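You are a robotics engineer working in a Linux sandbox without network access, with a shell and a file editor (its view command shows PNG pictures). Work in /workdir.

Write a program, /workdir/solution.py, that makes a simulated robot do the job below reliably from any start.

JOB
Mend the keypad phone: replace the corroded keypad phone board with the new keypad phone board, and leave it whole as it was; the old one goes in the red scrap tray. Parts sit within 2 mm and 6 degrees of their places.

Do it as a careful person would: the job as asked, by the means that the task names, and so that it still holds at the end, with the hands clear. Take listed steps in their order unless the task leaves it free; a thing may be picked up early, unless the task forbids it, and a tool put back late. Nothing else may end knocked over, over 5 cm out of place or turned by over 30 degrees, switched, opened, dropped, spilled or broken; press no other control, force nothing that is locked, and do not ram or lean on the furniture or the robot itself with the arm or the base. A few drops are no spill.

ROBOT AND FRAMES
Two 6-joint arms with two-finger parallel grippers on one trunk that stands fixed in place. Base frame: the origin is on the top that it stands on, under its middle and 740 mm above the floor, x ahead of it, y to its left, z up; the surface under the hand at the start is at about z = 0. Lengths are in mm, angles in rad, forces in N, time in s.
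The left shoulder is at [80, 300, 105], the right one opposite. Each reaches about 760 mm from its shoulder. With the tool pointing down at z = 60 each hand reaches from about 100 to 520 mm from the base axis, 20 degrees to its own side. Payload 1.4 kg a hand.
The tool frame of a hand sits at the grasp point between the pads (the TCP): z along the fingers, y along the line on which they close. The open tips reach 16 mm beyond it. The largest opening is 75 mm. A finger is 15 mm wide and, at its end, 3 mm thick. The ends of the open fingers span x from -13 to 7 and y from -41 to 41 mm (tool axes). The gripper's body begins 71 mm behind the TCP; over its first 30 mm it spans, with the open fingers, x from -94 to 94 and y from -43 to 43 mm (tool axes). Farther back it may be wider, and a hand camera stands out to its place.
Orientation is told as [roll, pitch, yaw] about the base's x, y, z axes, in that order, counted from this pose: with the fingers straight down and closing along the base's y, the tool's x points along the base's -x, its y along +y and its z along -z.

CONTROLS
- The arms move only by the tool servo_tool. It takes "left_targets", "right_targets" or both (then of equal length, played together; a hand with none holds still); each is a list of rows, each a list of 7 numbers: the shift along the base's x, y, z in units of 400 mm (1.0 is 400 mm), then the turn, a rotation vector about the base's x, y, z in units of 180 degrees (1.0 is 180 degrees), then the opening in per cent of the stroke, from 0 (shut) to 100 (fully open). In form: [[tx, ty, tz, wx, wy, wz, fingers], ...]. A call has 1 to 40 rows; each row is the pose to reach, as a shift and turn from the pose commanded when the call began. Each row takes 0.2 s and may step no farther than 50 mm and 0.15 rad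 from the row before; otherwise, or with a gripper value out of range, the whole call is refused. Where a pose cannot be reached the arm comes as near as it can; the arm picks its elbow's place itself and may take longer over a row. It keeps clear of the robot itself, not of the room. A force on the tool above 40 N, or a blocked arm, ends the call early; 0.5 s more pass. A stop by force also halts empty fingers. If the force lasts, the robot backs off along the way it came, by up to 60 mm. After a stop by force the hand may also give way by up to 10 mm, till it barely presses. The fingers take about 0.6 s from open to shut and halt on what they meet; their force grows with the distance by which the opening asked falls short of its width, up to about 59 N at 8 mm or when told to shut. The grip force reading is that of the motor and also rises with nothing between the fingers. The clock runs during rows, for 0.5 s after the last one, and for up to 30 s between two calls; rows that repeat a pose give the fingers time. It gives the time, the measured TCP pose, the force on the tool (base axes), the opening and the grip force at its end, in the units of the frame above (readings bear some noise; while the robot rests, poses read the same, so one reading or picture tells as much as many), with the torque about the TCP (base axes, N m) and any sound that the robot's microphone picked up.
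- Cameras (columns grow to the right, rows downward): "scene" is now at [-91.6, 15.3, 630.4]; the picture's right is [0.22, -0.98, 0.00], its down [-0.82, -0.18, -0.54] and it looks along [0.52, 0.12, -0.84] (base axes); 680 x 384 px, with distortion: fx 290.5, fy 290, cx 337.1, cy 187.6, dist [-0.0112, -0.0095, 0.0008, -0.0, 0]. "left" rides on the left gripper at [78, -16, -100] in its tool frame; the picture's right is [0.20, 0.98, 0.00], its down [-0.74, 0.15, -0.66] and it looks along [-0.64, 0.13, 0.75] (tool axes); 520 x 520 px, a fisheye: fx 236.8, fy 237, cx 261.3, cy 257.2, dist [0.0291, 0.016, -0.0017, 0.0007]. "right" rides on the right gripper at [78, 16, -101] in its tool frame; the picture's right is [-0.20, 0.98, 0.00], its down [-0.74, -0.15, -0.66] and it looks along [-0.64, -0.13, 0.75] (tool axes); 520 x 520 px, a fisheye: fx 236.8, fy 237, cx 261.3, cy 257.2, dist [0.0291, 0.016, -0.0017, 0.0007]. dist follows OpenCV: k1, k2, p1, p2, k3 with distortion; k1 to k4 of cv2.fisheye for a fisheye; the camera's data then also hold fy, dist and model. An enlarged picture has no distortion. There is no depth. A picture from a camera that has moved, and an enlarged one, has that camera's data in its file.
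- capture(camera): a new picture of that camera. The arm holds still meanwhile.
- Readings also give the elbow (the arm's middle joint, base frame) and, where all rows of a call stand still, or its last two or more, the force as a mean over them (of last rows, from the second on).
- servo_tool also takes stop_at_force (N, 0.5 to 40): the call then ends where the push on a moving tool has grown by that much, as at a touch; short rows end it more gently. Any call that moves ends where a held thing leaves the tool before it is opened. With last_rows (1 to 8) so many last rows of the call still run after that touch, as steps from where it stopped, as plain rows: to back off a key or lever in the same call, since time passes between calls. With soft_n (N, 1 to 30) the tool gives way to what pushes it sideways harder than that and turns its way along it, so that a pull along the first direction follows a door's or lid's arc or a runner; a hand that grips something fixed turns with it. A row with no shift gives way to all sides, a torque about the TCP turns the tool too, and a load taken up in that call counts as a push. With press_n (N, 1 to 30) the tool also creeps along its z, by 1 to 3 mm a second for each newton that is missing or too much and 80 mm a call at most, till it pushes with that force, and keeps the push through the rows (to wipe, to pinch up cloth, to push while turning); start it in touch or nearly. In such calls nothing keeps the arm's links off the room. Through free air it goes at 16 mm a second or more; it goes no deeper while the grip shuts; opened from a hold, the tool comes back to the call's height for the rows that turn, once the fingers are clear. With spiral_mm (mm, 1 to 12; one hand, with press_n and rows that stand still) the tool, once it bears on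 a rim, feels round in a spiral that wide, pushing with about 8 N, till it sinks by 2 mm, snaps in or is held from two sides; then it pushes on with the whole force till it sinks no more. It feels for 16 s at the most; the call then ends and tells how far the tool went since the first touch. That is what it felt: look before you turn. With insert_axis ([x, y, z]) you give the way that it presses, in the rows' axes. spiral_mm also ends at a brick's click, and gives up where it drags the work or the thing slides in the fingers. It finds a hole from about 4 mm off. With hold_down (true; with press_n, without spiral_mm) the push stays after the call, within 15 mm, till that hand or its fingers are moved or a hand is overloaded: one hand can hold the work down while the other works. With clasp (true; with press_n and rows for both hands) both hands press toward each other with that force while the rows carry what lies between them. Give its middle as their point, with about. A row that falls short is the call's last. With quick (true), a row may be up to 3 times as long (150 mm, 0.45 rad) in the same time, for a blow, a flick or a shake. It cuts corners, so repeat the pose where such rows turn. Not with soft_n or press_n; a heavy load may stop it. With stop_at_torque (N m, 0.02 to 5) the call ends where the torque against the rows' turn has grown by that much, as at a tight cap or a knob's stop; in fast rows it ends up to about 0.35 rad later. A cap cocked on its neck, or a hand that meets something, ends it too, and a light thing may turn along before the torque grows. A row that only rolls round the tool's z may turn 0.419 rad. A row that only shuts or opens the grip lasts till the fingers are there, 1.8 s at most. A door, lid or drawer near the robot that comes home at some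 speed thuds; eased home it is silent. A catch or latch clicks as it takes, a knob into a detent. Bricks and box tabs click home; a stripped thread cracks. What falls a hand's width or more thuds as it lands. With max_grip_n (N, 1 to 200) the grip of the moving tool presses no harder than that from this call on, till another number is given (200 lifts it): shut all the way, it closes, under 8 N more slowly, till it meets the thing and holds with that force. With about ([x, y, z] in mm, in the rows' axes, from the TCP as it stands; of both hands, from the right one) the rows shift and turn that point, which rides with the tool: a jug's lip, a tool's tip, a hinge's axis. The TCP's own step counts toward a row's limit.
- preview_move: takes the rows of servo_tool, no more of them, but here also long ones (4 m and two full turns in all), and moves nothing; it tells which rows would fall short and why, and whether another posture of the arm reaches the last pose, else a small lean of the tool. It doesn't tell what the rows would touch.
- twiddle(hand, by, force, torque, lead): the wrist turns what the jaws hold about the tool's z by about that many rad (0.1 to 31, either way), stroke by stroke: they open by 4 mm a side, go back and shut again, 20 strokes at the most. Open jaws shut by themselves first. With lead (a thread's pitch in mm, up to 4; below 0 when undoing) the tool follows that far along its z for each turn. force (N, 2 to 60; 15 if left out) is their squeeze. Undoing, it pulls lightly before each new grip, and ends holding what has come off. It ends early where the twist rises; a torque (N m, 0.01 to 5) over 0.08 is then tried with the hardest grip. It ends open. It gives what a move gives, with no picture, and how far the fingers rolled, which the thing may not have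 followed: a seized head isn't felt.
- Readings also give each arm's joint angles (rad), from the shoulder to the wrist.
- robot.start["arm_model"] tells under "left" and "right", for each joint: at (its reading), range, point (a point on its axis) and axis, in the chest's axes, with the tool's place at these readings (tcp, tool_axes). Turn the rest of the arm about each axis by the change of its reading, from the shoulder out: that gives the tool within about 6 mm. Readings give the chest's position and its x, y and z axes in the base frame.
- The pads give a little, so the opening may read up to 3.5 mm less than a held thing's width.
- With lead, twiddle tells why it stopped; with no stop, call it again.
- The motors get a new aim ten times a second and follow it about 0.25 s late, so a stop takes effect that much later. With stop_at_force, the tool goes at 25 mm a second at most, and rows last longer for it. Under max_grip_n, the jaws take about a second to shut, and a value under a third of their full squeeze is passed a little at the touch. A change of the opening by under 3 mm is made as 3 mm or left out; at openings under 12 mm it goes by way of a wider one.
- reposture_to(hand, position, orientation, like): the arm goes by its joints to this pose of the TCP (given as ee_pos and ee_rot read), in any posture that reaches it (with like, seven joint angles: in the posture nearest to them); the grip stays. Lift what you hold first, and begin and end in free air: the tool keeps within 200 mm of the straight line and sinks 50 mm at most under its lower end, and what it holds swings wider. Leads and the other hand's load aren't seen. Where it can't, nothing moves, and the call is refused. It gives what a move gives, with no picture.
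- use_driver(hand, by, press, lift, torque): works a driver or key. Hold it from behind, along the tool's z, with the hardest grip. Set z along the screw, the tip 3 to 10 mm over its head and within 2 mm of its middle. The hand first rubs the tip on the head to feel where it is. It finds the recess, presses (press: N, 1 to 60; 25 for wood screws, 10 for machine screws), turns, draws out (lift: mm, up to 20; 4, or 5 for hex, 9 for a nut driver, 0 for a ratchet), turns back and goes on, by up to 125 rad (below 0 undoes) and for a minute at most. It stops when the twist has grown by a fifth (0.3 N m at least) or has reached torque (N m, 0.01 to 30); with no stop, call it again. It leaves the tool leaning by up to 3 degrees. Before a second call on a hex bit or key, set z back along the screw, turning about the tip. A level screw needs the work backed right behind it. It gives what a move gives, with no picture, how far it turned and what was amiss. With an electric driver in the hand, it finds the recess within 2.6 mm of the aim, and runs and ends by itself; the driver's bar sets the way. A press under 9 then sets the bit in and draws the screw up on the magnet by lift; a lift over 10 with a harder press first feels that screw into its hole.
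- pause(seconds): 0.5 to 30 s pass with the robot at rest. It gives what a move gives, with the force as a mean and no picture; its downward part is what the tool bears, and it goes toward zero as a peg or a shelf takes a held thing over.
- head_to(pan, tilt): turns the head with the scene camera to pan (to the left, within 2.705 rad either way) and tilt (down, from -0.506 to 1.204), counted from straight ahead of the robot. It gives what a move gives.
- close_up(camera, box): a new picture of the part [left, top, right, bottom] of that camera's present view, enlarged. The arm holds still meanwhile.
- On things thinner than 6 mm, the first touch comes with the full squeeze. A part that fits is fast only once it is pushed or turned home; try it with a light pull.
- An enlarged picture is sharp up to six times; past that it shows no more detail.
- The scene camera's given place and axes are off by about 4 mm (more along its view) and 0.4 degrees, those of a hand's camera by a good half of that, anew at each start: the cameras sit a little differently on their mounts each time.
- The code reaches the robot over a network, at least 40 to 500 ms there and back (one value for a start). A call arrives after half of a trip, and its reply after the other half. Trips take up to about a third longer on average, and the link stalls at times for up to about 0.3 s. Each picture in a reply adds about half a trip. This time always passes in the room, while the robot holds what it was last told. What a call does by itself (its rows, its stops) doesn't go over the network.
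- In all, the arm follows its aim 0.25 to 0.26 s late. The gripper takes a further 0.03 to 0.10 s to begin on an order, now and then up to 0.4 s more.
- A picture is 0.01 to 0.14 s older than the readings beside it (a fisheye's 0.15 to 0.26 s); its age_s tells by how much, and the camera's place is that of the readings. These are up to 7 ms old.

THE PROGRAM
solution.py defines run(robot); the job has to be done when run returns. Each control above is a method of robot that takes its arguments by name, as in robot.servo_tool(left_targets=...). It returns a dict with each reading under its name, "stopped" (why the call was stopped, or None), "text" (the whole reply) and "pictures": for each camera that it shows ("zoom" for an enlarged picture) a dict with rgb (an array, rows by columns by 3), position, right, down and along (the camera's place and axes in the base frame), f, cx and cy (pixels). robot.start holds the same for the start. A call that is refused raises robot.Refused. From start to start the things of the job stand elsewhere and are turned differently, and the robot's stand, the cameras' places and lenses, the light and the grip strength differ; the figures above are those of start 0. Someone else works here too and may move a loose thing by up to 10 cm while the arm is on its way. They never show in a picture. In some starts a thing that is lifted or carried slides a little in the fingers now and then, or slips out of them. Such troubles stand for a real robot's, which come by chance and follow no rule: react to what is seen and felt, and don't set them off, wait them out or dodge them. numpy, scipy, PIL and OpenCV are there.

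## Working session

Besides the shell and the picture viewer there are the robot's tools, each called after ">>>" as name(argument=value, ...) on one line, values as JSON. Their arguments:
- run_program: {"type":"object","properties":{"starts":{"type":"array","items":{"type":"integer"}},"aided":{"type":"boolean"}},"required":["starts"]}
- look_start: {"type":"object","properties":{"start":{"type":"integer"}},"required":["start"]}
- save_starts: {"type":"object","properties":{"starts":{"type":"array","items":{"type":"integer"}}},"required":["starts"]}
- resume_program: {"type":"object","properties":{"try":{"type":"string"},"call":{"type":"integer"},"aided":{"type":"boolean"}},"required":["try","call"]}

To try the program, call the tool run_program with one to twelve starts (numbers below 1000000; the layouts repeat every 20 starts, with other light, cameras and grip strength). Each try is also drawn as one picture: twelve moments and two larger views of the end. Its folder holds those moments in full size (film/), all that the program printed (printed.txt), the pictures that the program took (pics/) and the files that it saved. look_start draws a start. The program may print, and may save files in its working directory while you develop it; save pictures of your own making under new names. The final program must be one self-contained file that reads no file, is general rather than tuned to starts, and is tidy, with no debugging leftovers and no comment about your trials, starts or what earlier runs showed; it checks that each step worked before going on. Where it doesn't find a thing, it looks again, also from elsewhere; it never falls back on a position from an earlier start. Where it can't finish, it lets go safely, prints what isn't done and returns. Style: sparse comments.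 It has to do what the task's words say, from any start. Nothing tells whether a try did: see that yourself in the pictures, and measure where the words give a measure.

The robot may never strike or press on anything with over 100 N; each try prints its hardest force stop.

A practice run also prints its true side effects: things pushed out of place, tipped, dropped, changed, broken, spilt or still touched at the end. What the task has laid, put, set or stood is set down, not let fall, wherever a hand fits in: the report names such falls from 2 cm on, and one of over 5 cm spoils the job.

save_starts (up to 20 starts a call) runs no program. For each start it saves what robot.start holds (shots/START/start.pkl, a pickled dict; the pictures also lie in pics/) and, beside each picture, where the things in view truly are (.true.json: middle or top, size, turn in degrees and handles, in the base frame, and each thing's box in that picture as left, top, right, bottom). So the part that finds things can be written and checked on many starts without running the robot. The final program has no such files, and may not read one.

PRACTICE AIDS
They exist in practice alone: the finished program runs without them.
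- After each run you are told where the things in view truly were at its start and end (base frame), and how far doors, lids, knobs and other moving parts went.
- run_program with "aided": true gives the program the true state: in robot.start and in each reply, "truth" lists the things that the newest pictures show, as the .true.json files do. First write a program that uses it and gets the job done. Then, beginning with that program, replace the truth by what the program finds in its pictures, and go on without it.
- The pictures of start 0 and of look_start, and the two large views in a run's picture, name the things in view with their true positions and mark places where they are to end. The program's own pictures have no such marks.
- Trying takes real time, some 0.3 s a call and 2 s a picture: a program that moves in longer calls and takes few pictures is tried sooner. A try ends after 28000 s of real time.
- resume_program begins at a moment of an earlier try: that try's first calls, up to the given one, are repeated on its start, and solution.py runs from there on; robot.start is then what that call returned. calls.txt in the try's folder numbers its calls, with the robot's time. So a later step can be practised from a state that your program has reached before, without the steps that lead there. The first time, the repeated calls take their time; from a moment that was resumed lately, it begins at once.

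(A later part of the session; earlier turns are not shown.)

```bash
cd /workdir && cat src/a_geom.py src/b_vision.py; cat dev/hook.py; cat dev/see.py
```

```text
import copy
import math
from collections import namedtuple
from contextlib import suppress

import cv2
import numpy as np
from scipy.optimize import least_squares
from scipy.spatial import ConvexHull
from scipy.spatial.transform import Rotation

inv = np.linalg.inv
norm = np.linalg.norm
DOWN = np.diag([-1.0, 1.0, -1.0])


class Trouble(Exception):
    """A step can't be completed."""


class Setback(Trouble):
    """A thing has slipped or moved, or a move went wrong; the step can be tried again."""


class Stop(Setback):
    """An arm has met a force or a limit."""


# ---------------------------------------------------------------- geometry

def rot(vector):
    return Rotation.from_rotvec(vector).as_matrix()


def rotvec(matrix):
    return Rotation.from_matrix(matrix[:3, :3]).as_rotvec()


def pose(position=(0, 0, 0), axes=np.eye(3)):
    T = np.eye(4)
    T[:3, :3], T[:3, 3] = axes, position
    return T


def flat(x, y, z, yaw=0.0):
    return pose((x, y, z), rot((0, 0, yaw)))


def twist(x):
    return pose(x[:3], rot(x[3:]))


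def gap(goal, now):
    """Shift and turn, in the common frame, that lead from one pose to another."""
    return np.r_[goal[:3, 3] - now[:3, 3], rotvec(goal[:3, :3] @ now[:3, :3].T)]


def moved(T, step):
    return pose(T[:3, 3] + step[:3], rot(step[3:]) @ T[:3, :3])


def lifted(T, height):
    return pose(T[:3, 3] + (0, 0, height), T[:3, :3])


def apply(T, points):
    return np.asarray(points, float) @ T[:3, :3].T + T[:3, 3]


def yaw_of(T):
    return math.atan2(-T[0, 1], T[1, 1])


def tilt_of(T):
    return math.degrees(math.acos(min(1.0, T[2, 2])))


def wrap(angle):
    return (angle + math.pi) % (2 * math.pi) - math.pi


def box(x0, x1, y0, y1, z0, z1):
    return np.array([(x, y, z) for x in (x0, x1) for y in (y0, y1) for z in (z0, z1)], float)


def rectangle(x0, x1, y0, y1, z, corner=0.0):
    c = corner
    return [((x, y0 + c, z), (x, y1 - c, z)) for x in (x0, x1)] + \
           [((x0 + c, y, z), (x1 - c, y, z)) for y in (y0, y1)]


def slab(x0, x1, y0, y1, z0, z1, corner=0.0):
    """A thin block's outline: the lower edge of each side that is in view, else the upper."""
    outward = np.array([(-1, 0, 0), (1, 0, 0), (0, -1, 0), (0, 1, 0)])
    return [(*edge, sign * normal) for z, sign in ((z0, 1), (z1, -1))
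            for edge, normal in zip(rectangle(x0, x1, y0, y1, z, corner), outward)]


def circle(x, y, z, radius, sides=12):
    p = [(x + radius * math.cos(a), y + radius * math.sin(a), z)
         for a in np.linspace(0, 2 * math.pi, sides + 1)]
    return list(zip(p, p[1:]))


def faces_of(solid):
    return np.unique(np.round(ConvexHull(solid).equations, 6), axis=0)


def hidden(points, eye, solids, skin=0.12):
    """Which points lie behind one of the convex solids (given by their faces)."""
    out = np.zeros(len(points), bool)
    for faces in solids:
        depth = points @ faces[:, :3].T + faces[:, 3] + skin
        slope = (eye - points) @ faces[:, :3].T
        slope[slope == 0] = 1e-12
        t = -depth / slope
        enter = np.where(slope < 0, t, 0).max(1).clip(0, None)
        out |= enter < np.where(slope > 0, t, 1).min(1).clip(None, 1)
    return out


class Shape:
    """Sample points on a thing's edges, and the solids that may hide them."""

    def __init__(self, edges, solids=(), spacing=1.5):
        samples = []
        for a, b, *facing in edges:
            a, b = np.array(a, float), np.array(b, float)
            n = max(1, int(norm(b - a) / spacing))
            samples += [(a + (b - a) * (k + 1) / (n + 1), (b - a) / norm(b - a),
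                         facing[0] if facing else np.zeros(3)) for k in range(n)]
        self.points, self.along, self.facing = map(np.array, zip(*samples))
        self.solids = list(solids)
        self.faces = [faces_of(s) for s in solids]

    def visible(self, eye, others):
        turned_away = ((eye - self.points) * self.facing).sum(1) < 0
        return ~(turned_away | hidden(self.points, eye, self.faces + list(others)))

# ---------------------------------------------------------------- pictures

def tones_of(rgb, seen):
    """How much each pixel has of each colour of the job, with the pale mat taken as grey."""
    high = rgb.max(-1)
    pale = seen & (high - rgb.min(-1) < 0.25 * high) & (high > 50)
    grey = np.median(rgb[pale & (high >= np.median(high[pale]))], axis=0) if pale.any() else 160
    r, g, b = np.moveaxis(rgb / grey, -1, 0)
    high, low = np.maximum.reduce([r, g, b]), np.minimum.reduce([r, g, b])
    tones = dict(orange=np.minimum(r - g, 2.5 * (g - b)) / (r + 0.08) * 6 - 0.7,
                 gold=np.minimum(g - b, 1.5 * (r - b)) / (g + 0.08) * 5 - 1.0,
                 green=np.minimum(g - r, 3 * (g - b) + 0.03) / (g + 0.08) * 8 - 0.3,
                 blue=(b - np.maximum(r, g)) / (b + 0.08) * 8 - 1.3,
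                 red=np.minimum(r - g, r - b - 2 * (g - b)) / (r + 0.08) * 5 - 0.8,
                 mat=np.minimum(3.2 - 20 * (high - low) / (high + 0.08), 10 * g - 4.5))
    return {name: (tone.clip(0, 1) * seen).astype(np.float32) for name, tone in tones.items()}


class Shot:
    """A picture with its lens, and a mask of what is known to be in the way."""

    def __init__(self, picture):
        self.rgb = cv2.GaussianBlur(picture['rgb'].astype(np.float32), (0, 0), 0.7)
        self.f = float(picture['f'])
        self.centre = np.array([picture['cx'], picture['cy']], float) - 0.4
        self.fisheye = picture['dist'] if picture.get('model') == 'fisheye' else None
        self.size = np.array(self.rgb.shape[1::-1])
        self.blocked = np.zeros(self.rgb.shape[:2], np.uint8)
        fine = self.rgb[::3, 2:] - self.rgb[::3, :-2]
        self.grain = max(0.6, float(np.median(norm(fine, axis=2))))

    def project(self, points):
        if self.fisheye is None:
            return self.f * points[..., :2] / np.maximum(points[..., 2:], 1.0) + self.centre
        radius = norm(points[..., :2], axis=-1, keepdims=True) + 1e-9
        angle = np.arctan2(radius, points[..., 2:])
        angle = angle * np.polyval([*self.fisheye[::-1], 1], np.minimum(angle, 1.5) ** 2)
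        return self.f * angle * points[..., :2] / radius + self.centre

    def block(self, solid, margin=1.0):
        """Marks what a convex solid, given in the camera's frame, covers."""
        outline = cv2.convexHull(self.project(solid).clip(-5000, 5000).round().astype(np.int32))
        width = max(1, round(2 * margin * self.f / solid[:, 2].mean()))
        cv2.fillConvexPoly(self.blocked, outline, 1)
        cv2.polylines(self.blocked, [outline], True, 1, width)

    def reduced(self, tone):
        """The same view with only one colour left, so that only its outline makes edges."""
        shot = copy.copy(self)
        layer = cv2.GaussianBlur(tones_of(self.rgb, np.ones(self.blocked.shape, bool))[tone], (0, 0), 0.7)
        shot.rgb = np.dstack([60 * layer] * 3)
        return shot

    def sees(self, uv):
        inside = ((uv > 3) & (uv < self.size - 4)).all(-1)
        cell = uv.clip(0, self.size - 1).astype(int)
        return inside & (self.blocked[cell[..., 1], cell[..., 0]] == 0)

    def colours(self, uv):
        uv = uv.astype(np.float32)
        return cv2.remap(self.rgb, uv[..., 0], uv[..., 1], cv2.INTER_LINEAR,
                         borderMode=cv2.BORDER_REPLICATE)

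    def edges_near(self, points, along, reach):
        """For each model point the colour steps along its normal, within reach (mm)."""
        uv = self.project(points)
        tangent = self.project(points + 0.1 * along) - uv
        tangent /= norm(tangent, axis=1, keepdims=True) + 1e-9
        normal = tangent[:, ::-1] * (-1, 1)
        width = max(3.0, reach * self.f / np.median(points[:, 2]))
        s = np.arange(-math.ceil(width) - 1, math.ceil(width) + 1.1, 0.5)
        line = uv[:, None] + s[:, None] * normal[:, None]
        profile = sum(self.colours(line + k * tangent[:, None]) for k in (-2, -1, 0, 1, 2)) / 5
        step = norm(profile[:, 3:] - profile[:, :-3], axis=2)
        before, here, after = step[:, :-2], step[:, 1:-1], step[:, 2:]
        offset = s[2:-3] + 0.25 + 0.25 * (before - after) / np.minimum(before - 2 * here + after, -1e-6)
        peak = (here > before) & (here >= after) & (here > 1.5 * self.grain + 1.0)
        strength = peak * here / (here + 4 * self.grain + 4) * (here / (step.max(1)[:, None] + 1e-6)) ** 0.7
        best = np.argsort(-strength, axis=1)[:, :5]
        return uv, normal, np.take_along_axis(offset, best, 1), np.take_along_axis(strength, best, 1)


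# A pose in the camera's frame, and the share and number of edge points that confirm it.
Fit = namedtuple('Fit', 'T share count')


def fit_shape(shot, shape, T, reach, slack=(10, 10, 10, 0.2, 0.2, 0.2), others=()):
    """Refines a shape's pose on the picture's edges; slack is its freedom in its own axes."""
    start, slack = T, np.array(slack, float)
    for width in (reach, reach / 2, 0.6) if reach > 1.5 else (reach, 0.6):
        seen = shape.visible(inv(T)[:3, 3], others) & shot.sees(shot.project(apply(T, shape.points)))
        if seen.sum() < 20:
            return Fit(T, 0.0, 0)
        points = shape.points[seen]
        uv, normal, offset, strength = shot.edges_near(
            apply(T, points), shape.along[seen] @ T[:3, :3].T, width)
        for sigma in np.geomspace(0.7 * width, max(0.12, 0.15 * width), 7):
            q = apply(T, points)
            scale = shot.f / q[:, 2:]
            miss = (((shot.project(q) - uv) * normal).sum(1)[:, None] - offset) / scale
            blur = np.maximum(sigma, 0.7 / scale)
            score = strength * np.exp(-0.5 * (miss / blur) ** 2)
            pick = np.arange(len(q)), score.argmax(1)
            miss, score = miss[pick], score[pick]
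            pull = np.c_[normal, -(normal * q[:, :2]).sum(1) / q[:, 2]] @ T[:3, :3]
            J = np.c_[pull, np.cross(points, pull)]
            weighted = J.T * score / (score + 0.15) / blur[:, 0] ** 2
            away = inv(start) @ T
            gradient = weighted @ miss + np.r_[away[:3, 3], rotvec(away)] / slack ** 2
            T = T @ twist(-np.linalg.solve(weighted @ J + np.diag(slack ** -2), gradient))
    good = (score > 0.05) & (abs(miss) < np.maximum(0.25, 1.0 / scale[:, 0]))
    return Fit(T, good.mean(), int(good.sum()))


def search_shape(shot, shape, T, doubt, tries=40, enough=0.9, **options):
    """Fits from many starts, scattered by doubt (sideways, depth, tilt, turn), and keeps the best."""
    random, centre = np.random.default_rng(0), T
    best = fit_shape(shot, shape, T, 0.6, **options)
    middle = pose(shape.points.mean(0))
    ray = apply(T, middle[:3, 3]) / norm(apply(T, middle[:3, 3]))
    for k in range(tries):
        x = random.normal(size=6) * np.repeat(doubt, (2, 1, 2, 1)) * min(1.0, k / 4)
        start = pose(ray * x[2]) @ centre @ middle @ twist(x * (1, 1, 0, 1, 1, 1)) @ inv(middle)
        fit = fit_shape(shot, shape, start, 3.0 if k % 3 else 1.6, **options)
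        fit = fit_shape(shot, shape, fit.T, 1.2, **options)
        if fit.count > best.count:
            best = fit
        if k >= 7 and best.share >= enough:
            break
        centre = best.T if k % 2 else T
    return best


class TopView:
    """A picture redrawn as a map of one level plane, sorted into the colours of the job."""
    CELL = 2.0

    def __init__(self, shot, camera, middle, half, level):
        self.corner = np.subtract(middle, half)
        x, y = np.meshgrid(*(c + np.arange(4 * h // self.CELL) * self.CELL / 2 - self.CELL / 4
                             for c, h in zip(self.corner, half)))
        uv = shot.project(apply(inv(camera), np.stack([x, y, np.full_like(x, level)], -1)))
        self.tones = {name: cv2.resize(tone, None, fx=0.5, fy=0.5, interpolation=cv2.INTER_AREA)
                      for name, tone in tones_of(shot.colours(uv), shot.sees(uv)).items()}

    def stamp(self, rectangles, yaw, radius):
        """A kernel that averages over the rectangles, turned by yaw."""
        n = math.ceil(radius / self.CELL)
        x, y = np.meshgrid(*[np.arange(-n, n + 1) * self.CELL] * 2)
        u, v = x * math.cos(yaw) + y * math.sin(yaw), y * math.cos(yaw) - x * math.sin(yaw)
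        kernel = sum((np.minimum(u - x0, x1 - u) / self.CELL + 0.5).clip(0, 1) *
                     (np.minimum(v - y0, y1 - v) / self.CELL + 0.5).clip(0, 1)
                     for x0, x1, y0, y1 in rectangles)
        return (kernel / kernel.sum()).astype(np.float32)

    def score(self, pattern, yaw, radius):
        kernels = {}
        for tone, weight, rectangles in pattern:
            kernels[tone] = kernels.get(tone, 0) + weight * self.stamp(rectangles, yaw, radius)
        return sum(cv2.filter2D(self.tones[tone], -1, kernel, borderType=cv2.BORDER_REPLICATE)
                   for tone, kernel in kernels.items())

    def matches(self, pattern, yaws, radius, count=3):
        """The best separate places of a colour pattern, as (score, x, y, yaw)."""
        scores = np.array([self.score(pattern, yaw, radius) for yaw in yaws])
        best, found = scores.max(0), []
        for _ in range(count):
            _, score, _, cell = cv2.minMaxLoc(best)
            found.append((score, *(self.corner + self.CELL * np.array(cell)),
                          yaws[scores[:, cell[1], cell[0]].argmax()]))
            cv2.circle(best, cell, round(40 / self.CELL), -1, -1)
        return found


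np.set_printoptions(precision=2, suppress=True, linewidth=200)
import pickle, traceback
LOG=[]; OUT=open('trace.txt','w'); STATE=dict(n=0,t=0,truth={})
def T_(*a): print(f"[{STATE['n']} {STATE['t']:.0f}s]",*a,file=OUT,flush=True)
def deg(T): return np.r_[apply(T,(0,0,SEAT))-(0,0,SEAT),np.degrees(rotvec(T))]
class Spy:
    def __init__(s,r): s.r=r; s.start=r.start; s.Refused=r.Refused
    def __getattr__(s,name):
        f=getattr(s.r,name)
        def g(**k):
            r=f(**k); STATE['n']+=1; STATE['t']=r.get('time_s',STATE['t'])
            if r.get('stopped'): T_('STOPPED',r['stopped']); print('STOP',STATE['n'],r['stopped'][:90])
            if 'left_ee_pos' in r: STATE['last']=r
            for sd in ('left','right'):
                if sd+'_wrist_force' in r: STATE[sd]=np.array(r[sd+'_wrist_force'])
            if r.get('heard'): T_('HEARD',r['heard'])
            for key in r:
                if 'out of reach' in key: T_('REACH',r[key]); print('REACH',STATE['n'],r[key][:90])
            for p in r.get('pictures',{}).values(): STATE['pic']=p
            for x in r.get('truth',[]):
                if 'centre' in x:
                    v=(*x['centre'],x['yaw'],x['tilt'])
                    if x['name'] in STATE['truth'] and name!='servo_tool' and np.abs(np.subtract(v,STATE['truth'][x['name']])).max()>2.5: T_('   truth',x['name'],v)
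                    if x['name'] not in STATE['truth'] or np.abs(np.subtract(v,STATE['truth'][x['name']])).max()>2.5: STATE['truth'][x['name']]=v
            return r
        return g
def wrapm(cls,name,after=None,enter=False):
    f=getattr(cls,name)
    def g(s,*a,**k):
        names=[getattr(x,'name',getattr(x,'side',x if np.isscalar(x) else '')) for x in a]
        if enter: T_('>',name,*names)
        try: r=f(s,*a,**k)
        except Trouble as e:
            T_('!',name,*names,e); raise
        if after: after(s,r,*a,**k)
        return r
    setattr(cls,name,g)
_search=search_shape; FITS=[]
def search_shape(shot,shape,T,doubt,*a,**k):
    f=_search(shot,shape,T,doubt,*a,**k); FITS.append(f'{f.share:.2f}/{f.count}')
    LOG.append(dict(n=STATE['n'],pic=STATE['pic'],T0=T,T=f.T,share=f.share,size=len(shape.points),others=k.get('others',()),blocked=np.packbits(shot.blocked))); return f
def m_after(s,r,hand,*things,**k):
    t=things[0]; rel=inv(hand.seen[t])@hand.read
    x=f" rel {deg(inv(hand.seen[t])@hand.seen[things[1]])}" if len(things)>1 else ''
    h=f" inhand {deg(s.tool(s.held.bite)@s.in_hand)}" if s.held in things else ''
    T_('  m',hand.side[0],[t.name[:5] for t in things],*FITS,'tip',apply(rel,(0,0,16)),np.degrees(rotvec(rel[:3,:3]@DOWN)).round(1),x,h,'f',STATE.get(hand.side),'op',hand.opening); FITS.clear()
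wrapm(Repair,'measure',m_after)
wrapm(Repair,'glance',lambda s,r,hand,t,a:T_('  glance',hand.side,t.name,r,hand.seen[t][:3,3] if r else '',round(math.degrees(yaw_of(hand.seen[t]))) if r else '',STATE.get('sc')))
wrapm(Repair,'survey',lambda s,r,*t:T_('survey',[(x.name,s.mapped[x][:2,3],round(math.degrees(yaw_of(s.mapped[x])))) for x in t if x in s.mapped],r))
wrapm(TopView,'matches',lambda s,r,*a:STATE.update(sc=STATE.get('sc',[])[-8:]+[round(r[0][0],2)]))
wrapm(Hand,'calibrate',lambda s,r:(T_('calib',s.side,r,*FITS,s.mount[:3,3]),FITS.clear()))
wrapm(Repair,'brace',lambda s,r:T_('  bear',apply(inv(s.right.seen[s.clamp])@s.right.read,(0,0,16)),s.right.seen[s.clamp][:3,:3].T@STATE['right']))
wrapm(Repair,'board_shows',lambda s,r:(T_('shows',r),print('F' if r else 'S',end=' ')))
wrapm(Repair,'free_spot',lambda s,r:T_('spot',r[:3,3],math.degrees(yaw_of(r))))
wrapm(Repair,'press',lambda s,r,t,f:T_('pressed',f,s.left.snaps,STATE['left']))
wrapm(Repair,'raise_by',lambda s,r,*a,**k:T_('  raise',a,(s.left.aim-s.left.read)[:3,3],STATE['left']))
for _n in ('open_phone','lay_aside','scrap_old_board','fit_new_board','close_phone','find','fetch','carry_to_clamp','unbrace','grasp','line_up','set_down','release','brace','seat_back','work_onto_pins','press_cover','withdraw','recover','search'): wrapm(Repair,_n,enter=True)
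_go=Hand.go
def go(s,goal,*a,**k):
    _go(s,goal,*a,**k)
    if s.side=='left' and traceback.extract_stack()[-2].name=='pull': T_('  pull',round(s.aim[2,3]-s.read[2,3],1),round(s.read[2,3],1),STATE['left'].round(1)); STATE['pull']=STATE.get('pull',[])[-1:]+[round(-float(STATE['left'][2]),1)]
Hand.go=go
wrapm(Repair,'pull',lambda s,r,*a:print(round(STATE['pull'][0]),end=''))
_run=run
def run(robot):
    try: _run(Spy(robot))
    except Exception: traceback.print_exc(file=OUT); print('CRASH',traceback.format_exc()[-400:])
    finally: OUT.close(); pickle.dump(LOG,open('log.pkl','wb'))

_travel=Hand.travel
def travel(s,goal,level):
    n=STATE['n']; _travel(s,goal,level); g=gap(s.aim,s.read); T_('  travel',s.side[0],s.read[:3,3].round(),'miss',g[:3].round(1),np.degrees(g[3:]).round(1),'calls',STATE['n']-n)
Hand.travel=travel
wrapm(Repair,'find_clamp',lambda s,r:T_('  lean',round(math.degrees(s.lean)),'floor',round(s.floor,1)))
exec(open('dev/lib.py').read())
import os
SH={len(s.points):s for s in (make_clamp().shape,make_back().shape,make_board('').shape,make_tray().shape,finger_outline(75))}
def shot_of(e):
    s=Shot(e['pic']); s.blocked=np.unpackbits(e['blocked'])[:s.blocked.size].reshape(s.blocked.shape); 
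    return s.reduced('red') if e['size']==len(make_tray().shape.points) else s
if __name__=='__main__':
  ims=[]; sc=float(sys.argv[2])
  for arg in sys.argv[3:]:
    run,ns=arg.split(':'); a,b=run.split('_'); log=pickle.load(open(f'runs/{a}_start{b}/log.pkl','rb'))
    for n in map(int,ns.split(',')):
      es=[e for e in log if e['n']==n]
      if not es: print('none',n); continue
      im=cv2.resize(es[0]['pic']['rgb'],None,fx=sc,fy=sc,interpolation=cv2.INTER_CUBIC)
      for size in {e['size'] for e in es}:
        e=max((e for e in es if e['size']==size),key=lambda e:e['share']); sh=SH[size]; s=shot_of(e); T=e['T']
        if os.environ.get('G'): im=overlay(e['pic'],e['T0'],sh,e['others'],sc,(255,0,255),im)
        vis=sh.visible(inv(T)[:3,3],e['others'])&s.sees(s.project(apply(T,sh.points)))
        if vis.sum()<3: continue
        q=apply(T,sh.points[vis]); uv,nm,off,st=s.edges_near(q,sh.along[vis]@T[:3,:3].T,0.6)
        good=((abs(off)<np.maximum(1,0.25*s.f/q[:,2:]))&(st>0.08)).any(1)
        for (u,v),g in zip((uv+.5)*sc-.5,good): cv2.circle(im,(int(round(u)),int(round(v))),0 if sc<1.2 and g else 1,(0,255,0) if g else (255,0,0),-1)
      cv2.putText(im,f"{n} "+' '.join(f"{e['share']:.2f}" for e in es),(4,14),0,.5,(255,255,0),1); ims.append(im)
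  tile(ims,int(sys.argv[1]))
```

```bash
cd /workdir && ls runs | tail -20; cut -c1-210 runs/031_start114/trace.txt | head -220
```

```text
029_start15
029_start2
029_start3
029_start4
030_start1
030_start10
030_start11
030_start3
030_start5
030_start6
030_start8
030_start9
031_start107
031_start112
031_start113
031_start114
031_start116
031_start117
031_start118
031_start119
[1 0s] calib left True 0.99/158 [ 75.09 -15.05 -99.43]
[2 0s] calib right True 0.98/157 [ 76.42  15.59 -97.92]
[4 0s] survey [('phone clamp', array([398.,  74.]), -10), ('new board', array([336., 316.]), 0), ('scrap tray', array([ 336., -124.]), 0)] True
[4 0s] > open_phone
[4 0s] > find phone clamp
[5 5s]   travel l [397.  74.  87.] miss [ 0.8  0.5 -3. ] [ 0.4  0.3 -0.1] calls 1
[6 5s]   glance left phone clamp True [394.  70.   6.] -10 [0.54, 0.6, 0.71, 0.87, 1.07, 0.91, 0.56, 0.4, 0.29]
[7 5s]   m l ['phone'] 0.93/628 tip [ 1.87  3.7  69.93] [ 0.3  0.2 -0.5]   f [ 0.9 -0.9  1. ] op 74.9
[7 5s]   lean 0 floor 1.1
[8 5s]   m l ['phone', 'back '] 0.92/624 1.00/214 tip [ 1.89  3.68 69.79] [ 0.3  0.1 -0.5]  rel [-0.23 -0.06  0.15 -0.19 -0.38 -0.07]  f [ 0.9 -0.9  1. ] op 74.9
[8 5s] > brace
[9 12s]   travel l [341. 395. 110.] miss [-0.7  4.6 -0.1] [-0.1  0.2 -0.1] calls 1
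[10 15s]   travel r [360.  23. 105.] miss [-0.1  0.4 -3.7] [-0.3  0.1 -0.3] calls 1
[11 15s]   glance right phone clamp True [389.35  73.22  12.  ] -10 [0.64, 0.69, 0.73, 0.76, 1.0, 1.05, 0.83, 0.64, 0.48]
[12 15s]   m r ['phone'] 0.94/651 tip [-22.34 -45.34  90.21] [ 44.1  -7.6 -15. ]   f [ 0.3 -0.1 -0.4] op 74.9
[14 21s]   m r ['phone'] 0.96/521 tip [-24.3  -41.82  43.6 ] [ 44.4  -6.8 -16.6]   f [-0.2 -0.9 -1. ] op 0.0
[17 28s]   m r ['phone'] 0.98/507 tip [-25.92 -31.35  23.39] [ 44.9  -6.8 -15.8]   f [ 0.6 -0.6  0.6] op 0.0
[19 37s]   bear [-24.29 -33.57  15.51] [-1.08  0.73 10.07]
[20 41s]   travel l [395.  70.  85.] miss [ 0.6 -0.6 -0.2] [ 0.2  0.2 -0. ] calls 1
[21 41s]   m l ['phone', 'back '] 0.88/586 1.00/213 tip [ 0.64  0.05 68.26] [0.5 0.2 0. ]  rel [-0.23 -0.03  0.12  0.13 -0.42 -0.1 ]  f [-2.   0.4 -1. ] op 74.9
[21 41s] > grasp back of the phone phone clamp
[23 46s]   m l ['back ', 'phone'] 0.98/209 0.89/542 tip [ 0.06 -0.46 46.02] [ 0.2  0.2 -0.1]  rel [ 0.32  0.08 -0.16  0.07  0.48  0.13]  f [ 4.6 -3.3  0.9] op 55.9
[29 65s]   m l ['back ', 'phone'] 0.99/212 0.93/528 tip [-0.29  0.73 37.02] [0.  0.  0.2]  rel [ 0.37  0.05 -0.14  0.01  0.58  0.07]  f [ 0.4 -0.4  0.3] op 55.9
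[33 76s]   m l ['back ', 'phone'] 1.00/213 0.96/537 tip [ 0.5   0.19 24.35] [ 0.4 -0.3 -0. ]  rel [ 0.5   0.1  -0.21  0.31  0.48  0.07]  f [ 0.  -0.7  0.1] op 55.9
[35 80s]   pull 8.7 42.2 [-7.1  4.5 -5.8]
[36 81s]   pull 11.2 42.7 [-2.8  1.9 -6.1]
[37 82s] HEARD pop
[37 82s]   pull 14.2 42.7 [-3.9  2.5 -7.9]
[38 83s]   pull 17.0 42.9 [-2.2  2.5 -8.2]
[39 84s]   pull 19.5 43.4 [-1.6  0.8 -8.1]
[40 85s]   pull 22.4 43.5 [-2.8  0.9 -9.8]
[41 86s]   pull 25.2 43.7 [ -2.8   2.  -11.5]
[42 87s]   pull 27.8 44.1 [  2.1  -0.8 -11.5]
[43 88s]   pull 30.7 44.2 [ -3.8   1.  -13.6]
[44 89s] HEARD pop
[44 89s]   pull 14.2 63.7 [ 2.6 -1.5 -0.9]
[45 91s]   travel l [404. 115.  64.] miss [-0.7  0.2  4.5] [-0.2 -0.4 -0.1] calls 1
[46 91s]   m l ['phone', 'back '] 0.99/150 0.85/386 tip [ 0.41 43.94 46.51] [0.1 0.1 0.1]  rel [ 0.16 43.86 22.   -0.69 -1.7   0.03]  inhand [-0.25 -0.08 -0.51 -0.83 -1.82 -0.12] f [-1.5  0.7 -1.3] op 46.5
[47 91s] shows False
[47 91s] > carry_to_clamp
[48 94s]   travel l [398.  68.  68.] miss [-1.3  2.9  0.6] [0.3 0.1 0.1] calls 1
[49 94s]   m l ['phone', 'back '] 1.00/153 0.81/349 0.81/350 tip [ 3.8  -1.22 50.64] [ 0.8  1.5 -0. ]  rel [ 3.48 -1.22 26.11  0.32 -0.31 -0.12]  inhand [-0.26 -0.03 -0.53 -0.46 -1.79 -0.1 ] f [-2.1  2.1 -0.8] 
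[49 94s] > seat_back
[49 94s] > line_up 19 1.5
[51 99s]   m l ['phone', 'back '] 1.00/152 0.84/351 0.84/352 tip [ 1.13 -0.66 42.91] [0.6 2.  0.1]  rel [ 0.77 -0.68 18.38 -0.17  0.25  0.05]  inhand [-0.28 -0.05 -0.53 -0.76 -1.71 -0.07] f [-0.2  0.2 -0.7] op 
[51 99s] > line_up 12.5 1.0
[53 104s]   m l ['phone', 'back '] 0.99/151 0.87/367 tip [-0.01  0.17 36.93] [0.7 1.8 0.1]  rel [-0.37  0.13 12.45 -0.06  0.02  0.04]  inhand [-0.29 -0.07 -0.49 -0.8  -1.77 -0.08] f [ 0.5 -0.3 -1.3] op 46.5
[55 114s]   m l ['phone', 'back '] 1.00/153 0.95/474 tip [ 0.11 -0.15 25.92] [0.6 1.6 0.2]  rel [-0.24 -0.07  1.39  0.21 -0.2   0.19]  inhand [-0.28  0.06 -0.54 -0.35 -1.8   0.02] f [-1.1  0.9  5.8] op 46.5
[56 116s] HEARD snap
[57 119s] pressed 28 1 [0.1 0.5 0.8]
[58 120s]   pull 7.8 42.2 [-3.1  2.1 -5.8]
[59 121s]   pull 10.0 43.0 [ 0.8 -0.8 -5. ]
[60 122s]   pull 13.5 42.5 [-3.8  3.1 -7.9]
[61 123s]   pull 16.1 42.9 [-3.6  1.9 -7.4]
[62 124s]   pull 18.7 43.3 [-4.1  2.7 -9.2]
[63 125s]   pull 21.4 43.6 [ -2.    2.2 -10. ]
[64 126s]   pull 24.4 43.6 [ -4.5   2.7 -11.4]
[65 127s]   pull 26.9 44.1 [ -4.1   1.6 -11.8]
[66 128s] HEARD pop
[66 128s]   pull 16.4 57.6 [ 2.9 -2.8 -0.7]
[67 130s]   travel l [403. 114.  64.] miss [-0.5  0.   4.2] [-0.5 -0.8 -0.5] calls 1
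[68 130s]   m l ['phone', 'back '] 0.99/153 0.93/414 tip [-0.02 42.6  47.86] [0.8 2.9 0.1]  rel [-0.04 42.56 23.11  0.06 -0.53  0.01]  inhand [ 0.11 -0.08 -0.74 -0.71 -3.46 -0.12] f [-1.   1.1 -1.2] op 46.5
[69 130s] shows False
[69 130s] > carry_to_clamp
[70 132s]   travel l [399.  73.  68.] miss [-2.  -1.5  1.9] [-0.1  0.2  0.3] calls 1
[71 132s]   m l ['phone', 'back '] 0.99/151 0.83/358 0.82/357 tip [ 3.72  3.75 50.24] [0.7 3.3 0. ]  rel [ 3.66  3.72 25.51  0.09 -0.19 -0.1 ]  inhand [ 0.09 -0.06 -0.72 -0.64 -3.47 -0.12] f [-1.7  0.4 -2.2] op
[71 132s] > seat_back
[71 132s] > line_up 19 1.5
[73 138s]   m l ['phone', 'back '] 1.00/152 0.83/350 0.83/350 tip [-0.24 -0.07 43.08] [0.7 3.1 0.1]  rel [-0.31 -0.11 18.36 -0.15 -0.29  0.  ]  inhand [ 0.07 -0.08 -0.72 -0.87 -3.43 -0.1 ] f [-0.6  0.4 -0.4] op
[73 138s] > line_up 12.5 1.0
[76 147s]   m l ['phone', 'back '] 1.00/152 0.85/371 tip [ 0.32 -0.77 37.32] [ 0.9  3.4 -0. ]  rel [ 0.24 -0.78 12.6   0.11 -0.03 -0.07]  inhand [ 0.06 -0.04 -0.72 -0.76 -3.39 -0.07] f [ 2.1 -2.1 -0.6] op 46.5
[78 156s]   m l ['phone', 'back '] 1.00/153 0.92/458 tip [-0.24 -0.02 26.07] [0.5 3.2 0.1]  rel [-0.28  0.04  1.33  0.1  -0.24  0.12]  inhand [ 0.1   0.04 -0.74 -0.38 -3.42 -0.01] f [-0.4  0.3  6.7] op 46.5
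[79 159s] HEARD snap
[80 161s] pressed 28 2 [-2.9  1.3 -1.4]
[81 162s]   pull 7.5 42.5 [-4.3  3.6 -6. ]
[82 163s]   pull 10.2 42.8 [-1.3  1.7 -5.3]
[83 164s]   pull 13.2 42.8 [-5.4  3.9 -6.5]
[84 165s]   pull 16.0 43.0 [-2.8  3.1 -8.7]
[85 166s]   pull 18.7 43.3 [-3.5  2.3 -9. ]
[86 167s]   pull 21.3 43.7 [ -4.4   3.  -10.2]
[87 168s]   pull 24.1 43.9 [ -5.    2.6 -11.3]
[88 169s]   pull 26.8 44.2 [ -3.2   2.1 -11.9]
[89 170s]   pull 29.5 44.5 [ -4.    1.5 -12.1]
[90 171s]   pull 32.3 44.7 [ -4.1   2.7 -14.2]
[91 172s] HEARD pop
[91 172s]   pull 14.0 66.0 [ 1.9 -0.9 -2.4]
[92 174s]   travel l [402. 115.  64.] miss [1.3 0.3 4.4] [-0.4 -0.6 -0.3] calls 1
[93 174s]   m l ['phone', 'back '] 1.00/154 0.93/408 tip [-1.32 43.99 47.24] [0.8 4.3 0.2]  rel [-1.02 43.94 22.27 -0.28 -1.08  0.11]  inhand [ 0.51 -0.09 -0.93 -1.04 -5.37 -0.13] f [ 0.6 -0.2 -1.6] op 46.5
[94 174s] shows False
[94 174s] > carry_to_clamp
[95 176s]   travel l [398.  73.  70.] miss [-1.5 -1.5 -0.4] [0.1 0.4 0.2] calls 1
[96 176s]   m l ['phone', 'back '] 1.00/153 0.85/368 0.85/367 tip [ 3.03  3.21 52.42] [1.1 5.  0.1]  rel [ 3.3   3.19 27.47  0.15 -0.39 -0.06]  inhand [ 0.51 -0.07 -0.92 -0.91 -5.4  -0.15] f [-1.7  0.9 -1.7] op
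[96 176s] > seat_back
[96 176s] > line_up 19 1.5
[98 181s]   m l ['phone', 'back '] 1.00/153 0.81/338 0.85/357 tip [-0.67  0.04 44.21] [0.3 5.9 0.3]  rel [-0.43 -0.04 19.25 -0.66  0.52  0.18]  inhand [ 0.52 -0.1  -0.93 -0.96 -5.4  -0.11] f [ 0.5 -0.3 -0.7] op
[98 181s] > line_up 12.5 1.0
[100 187s]   m l ['phone', 'back '] 0.99/152 0.86/367 tip [-0.55 -0.11 38.17] [1.6 4.4 0.1]  rel [-0.28 -0.11 13.24  0.71 -0.83 -0.1 ]  inhand [ 0.48 -0.08 -0.9  -0.91 -5.27 -0.13] f [-0.3  1.6 -0.7] op 46.5
[104 198s]   m l ['phone', 'back '] 0.99/152 0.87/376 tip [-0.34  0.09 37.09] [0.7 5.2 0. ]  rel [-0.15  0.03 12.16 -0.2   0.13 -0.07]  inhand [ 0.44 -0.09 -0.89 -0.92 -5.05 -0.11] f [-2.   1.3 -1.4] op 46.5
[106 208s]   m l ['phone', 'back '] 1.00/154 0.92/454 tip [ 0.   -0.07 26.33] [ 0.9  5.1 -0. ]  rel [ 0.22  0.03  1.36  0.53  0.1  -0.07]  inhand [ 0.47  0.05 -0.94 -0.39 -5.04 -0.  ] f [ 0.8 -1.3  7.7] op 46.5
[107 210s] HEARD snap
[108 213s] pressed 28 3 [-5.9  3.6 -3.1]
[109 214s]   pull 8.2 42.7 [-3.6  3.2 -3.6]
[110 215s]   pull 11.1 42.8 [-4.9  1.8 -6.3]
[111 216s]   pull 13.8 43.1 [-4.4  3.4 -7.1]
[112 217s]   pull 16.7 43.2 [-4.1  2.7 -8.2]
[113 218s]   pull 19.3 43.6 [-6.   3.2 -9.8]
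[114 219s]   pull 22.1 43.8 [-4.7  4.1 -9.2]
[115 220s]   pull 24.8 44.1 [ -5.1   3.4 -12.5]
[116 221s]   pull 27.4 44.5 [ -5.2   3.  -12.3]
[117 222s] HEARD pop
[117 222s]   pull 16.3 58.6 [ 0.9 -0.2 -2.5]
[118 224s]   travel l [402. 116.  63.] miss [ 1.5 -0.4  5.4] [-0.2 -0.4 -0.2] calls 1
[119 224s]   m l ['phone', 'back '] 1.00/153 0.89/388 tip [-1.7  44.59 47.27] [0.6 5.7 0.1]  rel [-1.   44.55 22.07 -0.39 -1.59 -0.  ]  inhand [ 0.99 -0.08 -1.11 -0.98 -7.25 -0.14] f [ 1.4 -0.7 -0.9] op 46.5
[120 224s] shows False
[120 224s] > carry_to_clamp
[121 226s]   travel l [397.  73.  68.] miss [-0.4 -1.8  2.3] [0.4 0.6 0.1] calls 1
[122 226s]   m l ['phone', 'back '] 0.99/151 0.85/360 0.84/359 tip [ 0.92  2.73 50.52] [0.6 6.3 0.1]  rel [ 1.56  2.69 25.32 -0.37 -0.92 -0.02]  inhand [ 0.97 -0.08 -1.11 -0.99 -7.27 -0.15] f [-0.9  1.1 -1.6] o
[122 226s] > seat_back
[122 226s] > line_up 19 1.5
[124 232s]   m l ['phone', 'back '] 1.00/152 0.90/371 tip [-0.77 -0.24 45.24] [1.  6.9 0.4]  rel [-0.15 -0.26 20.03  0.01 -0.41  0.25]  inhand [ 0.97 -0.07 -1.11 -0.98 -7.28 -0.14] f [-1.2  1.8 -0.4] op 46.5
[124 232s] > line_up 12.5 1.0
[130 250s]   m l ['phone', 'back '] 1.00/153 0.92/392 tip [-0.9   0.12 37.64] [ 1.   7.3 -0. ]  rel [-0.36  0.13 12.44  0.07  0.18 -0.14]  inhand [ 0.91 -0.04 -1.11 -0.94 -7.08 -0.1 ] f [-1.   0.6 -1.7] op 46.5
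[132 259s]   m l ['phone', 'back '] 1.00/152 0.94/483 tip [-0.3  -0.12 26.55] [ 0.9  7.1 -0. ]  rel [ 0.28 -0.01  1.35  0.42  0.04 -0.05]  inhand [ 0.95  0.06 -1.1  -0.48 -7.11 -0.  ] f [-0.1 -1.2  6. ] op 46.5
[133 262s] HEARD snap
[134 264s] pressed 28 4 [-1.1  0.3  0.4]
[135 266s]   pull 8.9 42.9 [-8.6  5.  -8. ]
[136 267s]   pull 11.7 43.1 [-4.2  2.7 -5.2]
[137 268s]   pull 14.4 43.4 [-10.2   5.  -10.9]
[138 269s]   pull 17.0 43.8 [-1.6  0.2 -6.6]
[139 270s]   pull 19.9 43.9 [ 2.6 -0.6 -6.3]
[140 271s]   pull 22.8 44.0 [ 1.  -0.8 -7.5]
[141 272s] REACH row 1 (row 1: joint 4 at its end (1 is at the shoulder); short by 4.0 mm and 0.0 rad)
[141 272s] ! pull a move of the left arm was cut short
[141 272s] ! open_phone a move of the left arm was cut short
[141 272s] > recover
[142 274s] > release
[144 277s] REACH row 6 (row 6: joint 4 at its end (1 is at the shoulder); short by 6.0 mm and 0.0 rad)
[144 277s] ! release a move of the left arm was cut short
[144 277s] ! recover a move of the left arm was cut short
[144 277s] > open_phone
[144 277s] > find phone clamp
[145 279s]   travel l [390.  72.  84.] miss [ 5.3 -2.5  3.4] [-0.6 -1.8 -0.1] calls 1
[146 279s]   glance left phone clamp True [395.52  70.09   5.77] -10 [0.5, 0.58, 0.7, 0.87, 1.03, 0.86, 0.57, 0.4, 0.3]
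[147 279s]   m l ['phone'] 0.90/563 tip [-5.56  1.56 67.19] [0.9 2.4 0.2]   f [ 2.2 -0.6  0.6] op 56.4
[147 279s]   lean 0 floor 1.2
[148 279s]   m l ['phone', 'back '] 0.86/536 0.97/207 tip [-5.55  1.61 67.12] [0.8 2.3 0.2]  rel [ 0.14 -0.38  0.31 -0.23 -0.46 -0.33]  f [ 2.2 -0.6  0.6] op 56.4
[148 279s] > brace
[149 285s]   travel l [334. 401. 110.] miss [ 6.4 -0.7  2.7] [-0.1 -1.4 -0.1] calls 1
[150 289s]   travel r [357.  22. 102.] miss [ 2.8  1.5 -0.7] [ 0.4 -0.2 -0. ] calls 1
[151 289s]   glance right phone clamp True [395.57  75.31   6.12] -10 [0.58, 0.66, 0.77, 0.92, 0.99, 0.95, 0.75, 0.59, 0.46]
[152 289s]   m r ['phone'] 0.81/564 0.81/564 tip [-27.42 -46.29  86.97] [ 43.3  -7.4 -15.1]   f [ 0.1 -0.5  0.5] op 74.9
[155 302s]   m r ['phone'] 0.89/492 tip [-22.8  -41.51  44.06] [ 44.7  -6.8 -16.6]   f [ 0.7 -0.4 -0.1] op 0.0
[157 307s]   m r ['phone'] 0.87/449 tip [-25.48 -31.    24.02] [ 44.5  -6.6 -16.2]   f [-0.4 -0.1  0.1] op 0.0
[159 316s]   bear [-25.3  -33.71  14.75] [-1.19  0.02 11.58]
[160 320s]   travel l [389.  73.  88.] miss [ 6.3 -3.8 -0.7] [-0.2 -1.1  0.1] calls 1
[162 320s] ! measure left phone clamp back of the phone the back of the phone is not where it was
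[162 320s] ! open_phone the back of the phone is not where it was
[162 320s] > recover
[164 328s] > unbrace
[167 339s]   travel r [ 300. -399.  147.] miss [ 0.3 -1.   2.6] [ 0.5 -0.2  0.2] calls 1
[167 339s] > open_phone
[167 339s] > find phone clamp
[168 340s]   travel l [389.  72.  89.] miss [ 6.4 -2.8 -1.1] [-0.2 -1.1  0.2] calls 1
[169 340s]   glance left phone clamp True [395.06  69.42   0.96] -10 [0.64, 0.73, 0.88, 0.98, 0.88, 0.68, 0.52, 0.41, 0.31]
[170 340s]   m l ['phone'] 0.76/481 0.76/481 0.47/101 0.49/105 0.47/101 0.48/102 0.82/520 0.82/520 tip [-6.6   0.98 71.77] [ 0.6  1.5 -0.1]   f [-1.7  1.2 -1. ] op 56.4
[170 340s]   lean 0 floor 1.2
[172 340s] ! measure left phone clamp back of the phone the back of the phone is not where it was
[172 340s] > fetch back of the phone
[172 340s] > find back of the phone
[173 354s]   travel l [389.  72.  88.] miss [ 6.9 -3.1 -0.6] [-0.2 -1.1 -0.3] calls 1
[174 354s]   glance left back of the phone True [415.72  66.92   1.71] -50 [0.69, 0.73, 0.81, 0.85, 0.83, 0.78, 0.71, 0.65, 0.6]
[175 354s]   m l ['back '] 0.78/500 0.78/499 0.44/94 0.48/102 0.44/95 0.48/102 0.95/166 0.82/144 tip [-23.19 -17.1   68.99] [ 0.5  0.7 39. ]   f [-1.5  1.3 -0.7] op 56.4
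[175 354s] > grasp back of the phone
[180 371s]   m l ['back '] 0.97/208 tip [-0.66 -2.59 47.53] [2.1 0.9 0.3]   f [-1.2  0.7 -0.6] op 56.4
[186 390s]   m l ['back '] 0.97/207 tip [-1.34  0.76 35.64] [-0.2  0.3  0. ]   f [ 0.8 -0.8  0. ] op 56.4
[192 408s]   m l ['back '] 0.96/206 tip [-0.4  -0.3  29.76] [ 0.5 -0.2  0.1]   f [-0.1 -0.9  6.2] op 56.4
[198 426s]   m l ['back '] 0.99/211 tip [-0.13 -0.41 30.01] [-0.   0.2 -0.1]   f [-2.7  0.5  5.3] op 56.4
[204 445s]   m l ['back '] 0.99/212 tip [-0.34 -0.45 29.91] [0.2 0.  0.3]   f [-1.1 -0.2  6.2] op 56.4
[206 450s]   raise (16,) [ 5.76 -3.01 -3.82] [-3.5  1.3 -1.1]
[207 450s]   m l ['back '] 0.99/158 tip [-0.09 -0.14 29.7 ] [ 0.5 -0.   0.2]   inhand [ 0.09  0.08 -5.7  -0.47  0.05 -0.16] f [-3.5  1.3 -1.1] op 46.0
[208 452s]   travel l [395. 115.  59.] miss [ 7.3 -0.5  2.1] [-0.5 -2.1  0.3] calls 1
[209 452s]   m l ['phone', 'back '] 0.95/150 0.98/379 tip [-9.58 41.99 42.57] [ 0.4  2.4 -0.5]  rel [-10.37  41.99  13.29  -0.49   2.21  -0.72]  inhand [-0.5  -0.06 -5.31 -0.93 -0.19 -0.21] f [ 1.5 -0.9 -0.7] o
[210 452s] shows False
[210 452s] > carry_to_clamp
[211 455s]   travel l [391.  73.  63.] miss [ 6.6 -1.5 -1.5] [ 0.2 -1.2  0.2] calls 1
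[212 455s]   m l ['phone', 'back '] 1.00/159 0.89/316 tip [-5.18  1.87 45.51] [0.8 1.3 0.1]  rel [-5.96  1.88 16.33 -0.08  1.06 -0.09]  inhand [-0.63 -0.09 -5.19 -0.85 -0.19 -0.25] f [-2.2  1.4 -0.5] op 46.0
[212 455s] > seat_back
[212 455s] > line_up 19 1.5
[215 463s]   m l ['phone', 'back '] 1.00/160 0.90/389 tip [ 0.71 -0.96 47.42] [0.7 0.2 0.5]  rel [ 0.06 -0.95 18.19 -0.07 -0.03  0.3 ]  inhand [-0.62 -0.07 -5.22 -0.81 -0.27 -0.24] f [-1.2  1.4 -0.4] op 46.0
[215 463s] > line_up 12.5 1.0
[217 467s]   m l ['phone', 'back '] 1.00/158 0.94/421 tip [ 0.47 -0.45 40.86] [0.6 0.4 0.3]  rel [-0.2  -0.43 11.63 -0.15  0.14  0.09]  inhand [-0.62 -0.05 -5.24 -0.76 -0.27 -0.23] f [ 1.7 -0.5  0.7] op 46.0
[219 476s]   m l ['phone', 'back '] 1.00/160 0.99/504 tip [ 0.32 -0.39 30.6 ] [0.6 0.3 0. ]  rel [-0.33 -0.3   1.36  0.08  0.03 -0.11]  inhand [-0.61  0.01 -5.24 -0.5  -0.29 -0.14] f [ 3.1 -1.7  7.5] op 46.0
[220 478s] HEARD snap
[221 481s] pressed 28 5 [ 0.7  0.1 -1.3]
[221 481s] ! open_phone the phone had come out of the clamp
[221 481s] > recover
[222 482s] > release
[226 488s] > unbrace
[226 488s] > open_phone
[226 488s] > find phone clamp
[227 490s]   travel l [391.  72.  87.] miss [ 6.  -1.9 -0.2] [-0.4 -1.1  0.2] calls 1
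[228 490s]   glance left phone clamp True [394.74  68.53   6.4 ] -10 [0.53, 0.6, 0.7, 0.9, 1.0, 0.8, 0.53, 0.38, 0.29]
[229 490s]   m l ['phone'] 0.95/600 tip [-4.51  1.6  69.71] [0.8 1.7 0. ]   f [-1.4  0.7  0.3] op 55.9
[229 490s]   lean 0 floor 1.0
[230 490s]   m l ['phone', 'back '] 0.89/562 1.00/213 tip [-4.48  1.57 69.62] [ 0.8  1.6 -0. ]  rel [-0.32 -0.09  0.27 -0.1  -0.33 -0.16]  f [-1.4  0.7  0.3] op 55.9
[230 490s] > brace
[231 497s]   travel l [333. 401. 113.] miss [ 7.2 -0.7 -1.8] [-0.1 -1.3 -0.3] calls 1
[232 502s]   travel r [355.  21. 102.] miss [ 5.   2.6 -1.2] [-0.1 -0.4 -0.2] calls 1
[233 502s]   glance right phone clamp True [389.22  73.2   12.16] -10 [0.63, 0.69, 0.73, 0.76, 0.95, 1.06, 0.85, 0.63, 0.47]
[234 502s]   m r ['phone'] 0.94/650 tip [-28.38 -48.51  87.76] [ 43.8  -7.3 -15.3]   f [ 0.  -0.5  0.6] op 74.9
[236 507s]   m r ['phone'] 0.97/532 tip [-24.28 -40.99  44.95] [ 44.6  -6.8 -16.3]   f [0.4 0.5 0.3] op 0.0
[241 522s]   m r ['phone'] 0.97/505 tip [-24.97 -32.48  24.7 ] [ 44.7  -6.8 -16.3]   f [-0.5  0.9 -0.1] op 0.0
[243 531s]   bear [-24.81 -33.94  15.07] [-0.96  0.56 10.58]
[244 535s]   travel l [388.  71.  87.] miss [ 7.2 -1.7 -0.9] [-0.4 -1.1  0. ] calls 1
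[245 535s]   m l ['phone', 'back '] 0.86/554 1.00/214 tip [-7.49 -0.26 70.1 ] [0.7 1.7 0.1]  rel [-0.36 -0.06  0.29 -0.04 -0.39 -0.13]  f [-2.2  1.4 -0.4] op 55.9
[245 535s] > grasp back of the phone phone clamp
[247 540s]   m l ['back ', 'phone'] 0.98/209 0.89/562 tip [-0.52 -1.3  47.97] [ 0.   0.1 -0.4]  rel [ 0.34  0.06 -0.17  0.03  0.53  0.17]  f [ 4.9 -3.   1.1] op 55.9
[249 544s]   m l ['back ', 'phone'] 0.99/211 0.92/525 tip [-0.63  0.33 36.7 ] [0.3 0.1 0.4]  rel [ 0.41  0.09 -0.2   0.22  0.52  0.14]  f [ 1.9 -1.3  0. ] op 55.9
[252 552s]   m l ['back ', 'phone'] 0.99/204 0.96/535 tip [ 1.16  1.94 23.86] [ 0.2 -0.3  0. ]  rel [ 0.51  0.1  -0.23  0.35  0.43  0.11]  f [-0.1 -0.6 -0.2] op 55.9
[258 571s]   m l ['back ', 'phone'] 0.99/200 0.96/539 tip [ 0.35 -0.97 22.43] [-0.1 -0.  -0.2]  rel [ 0.49  0.08 -0.21  0.34  0.49  0.11]  f [ 2.  -0.6  0.6] op 55.9
```

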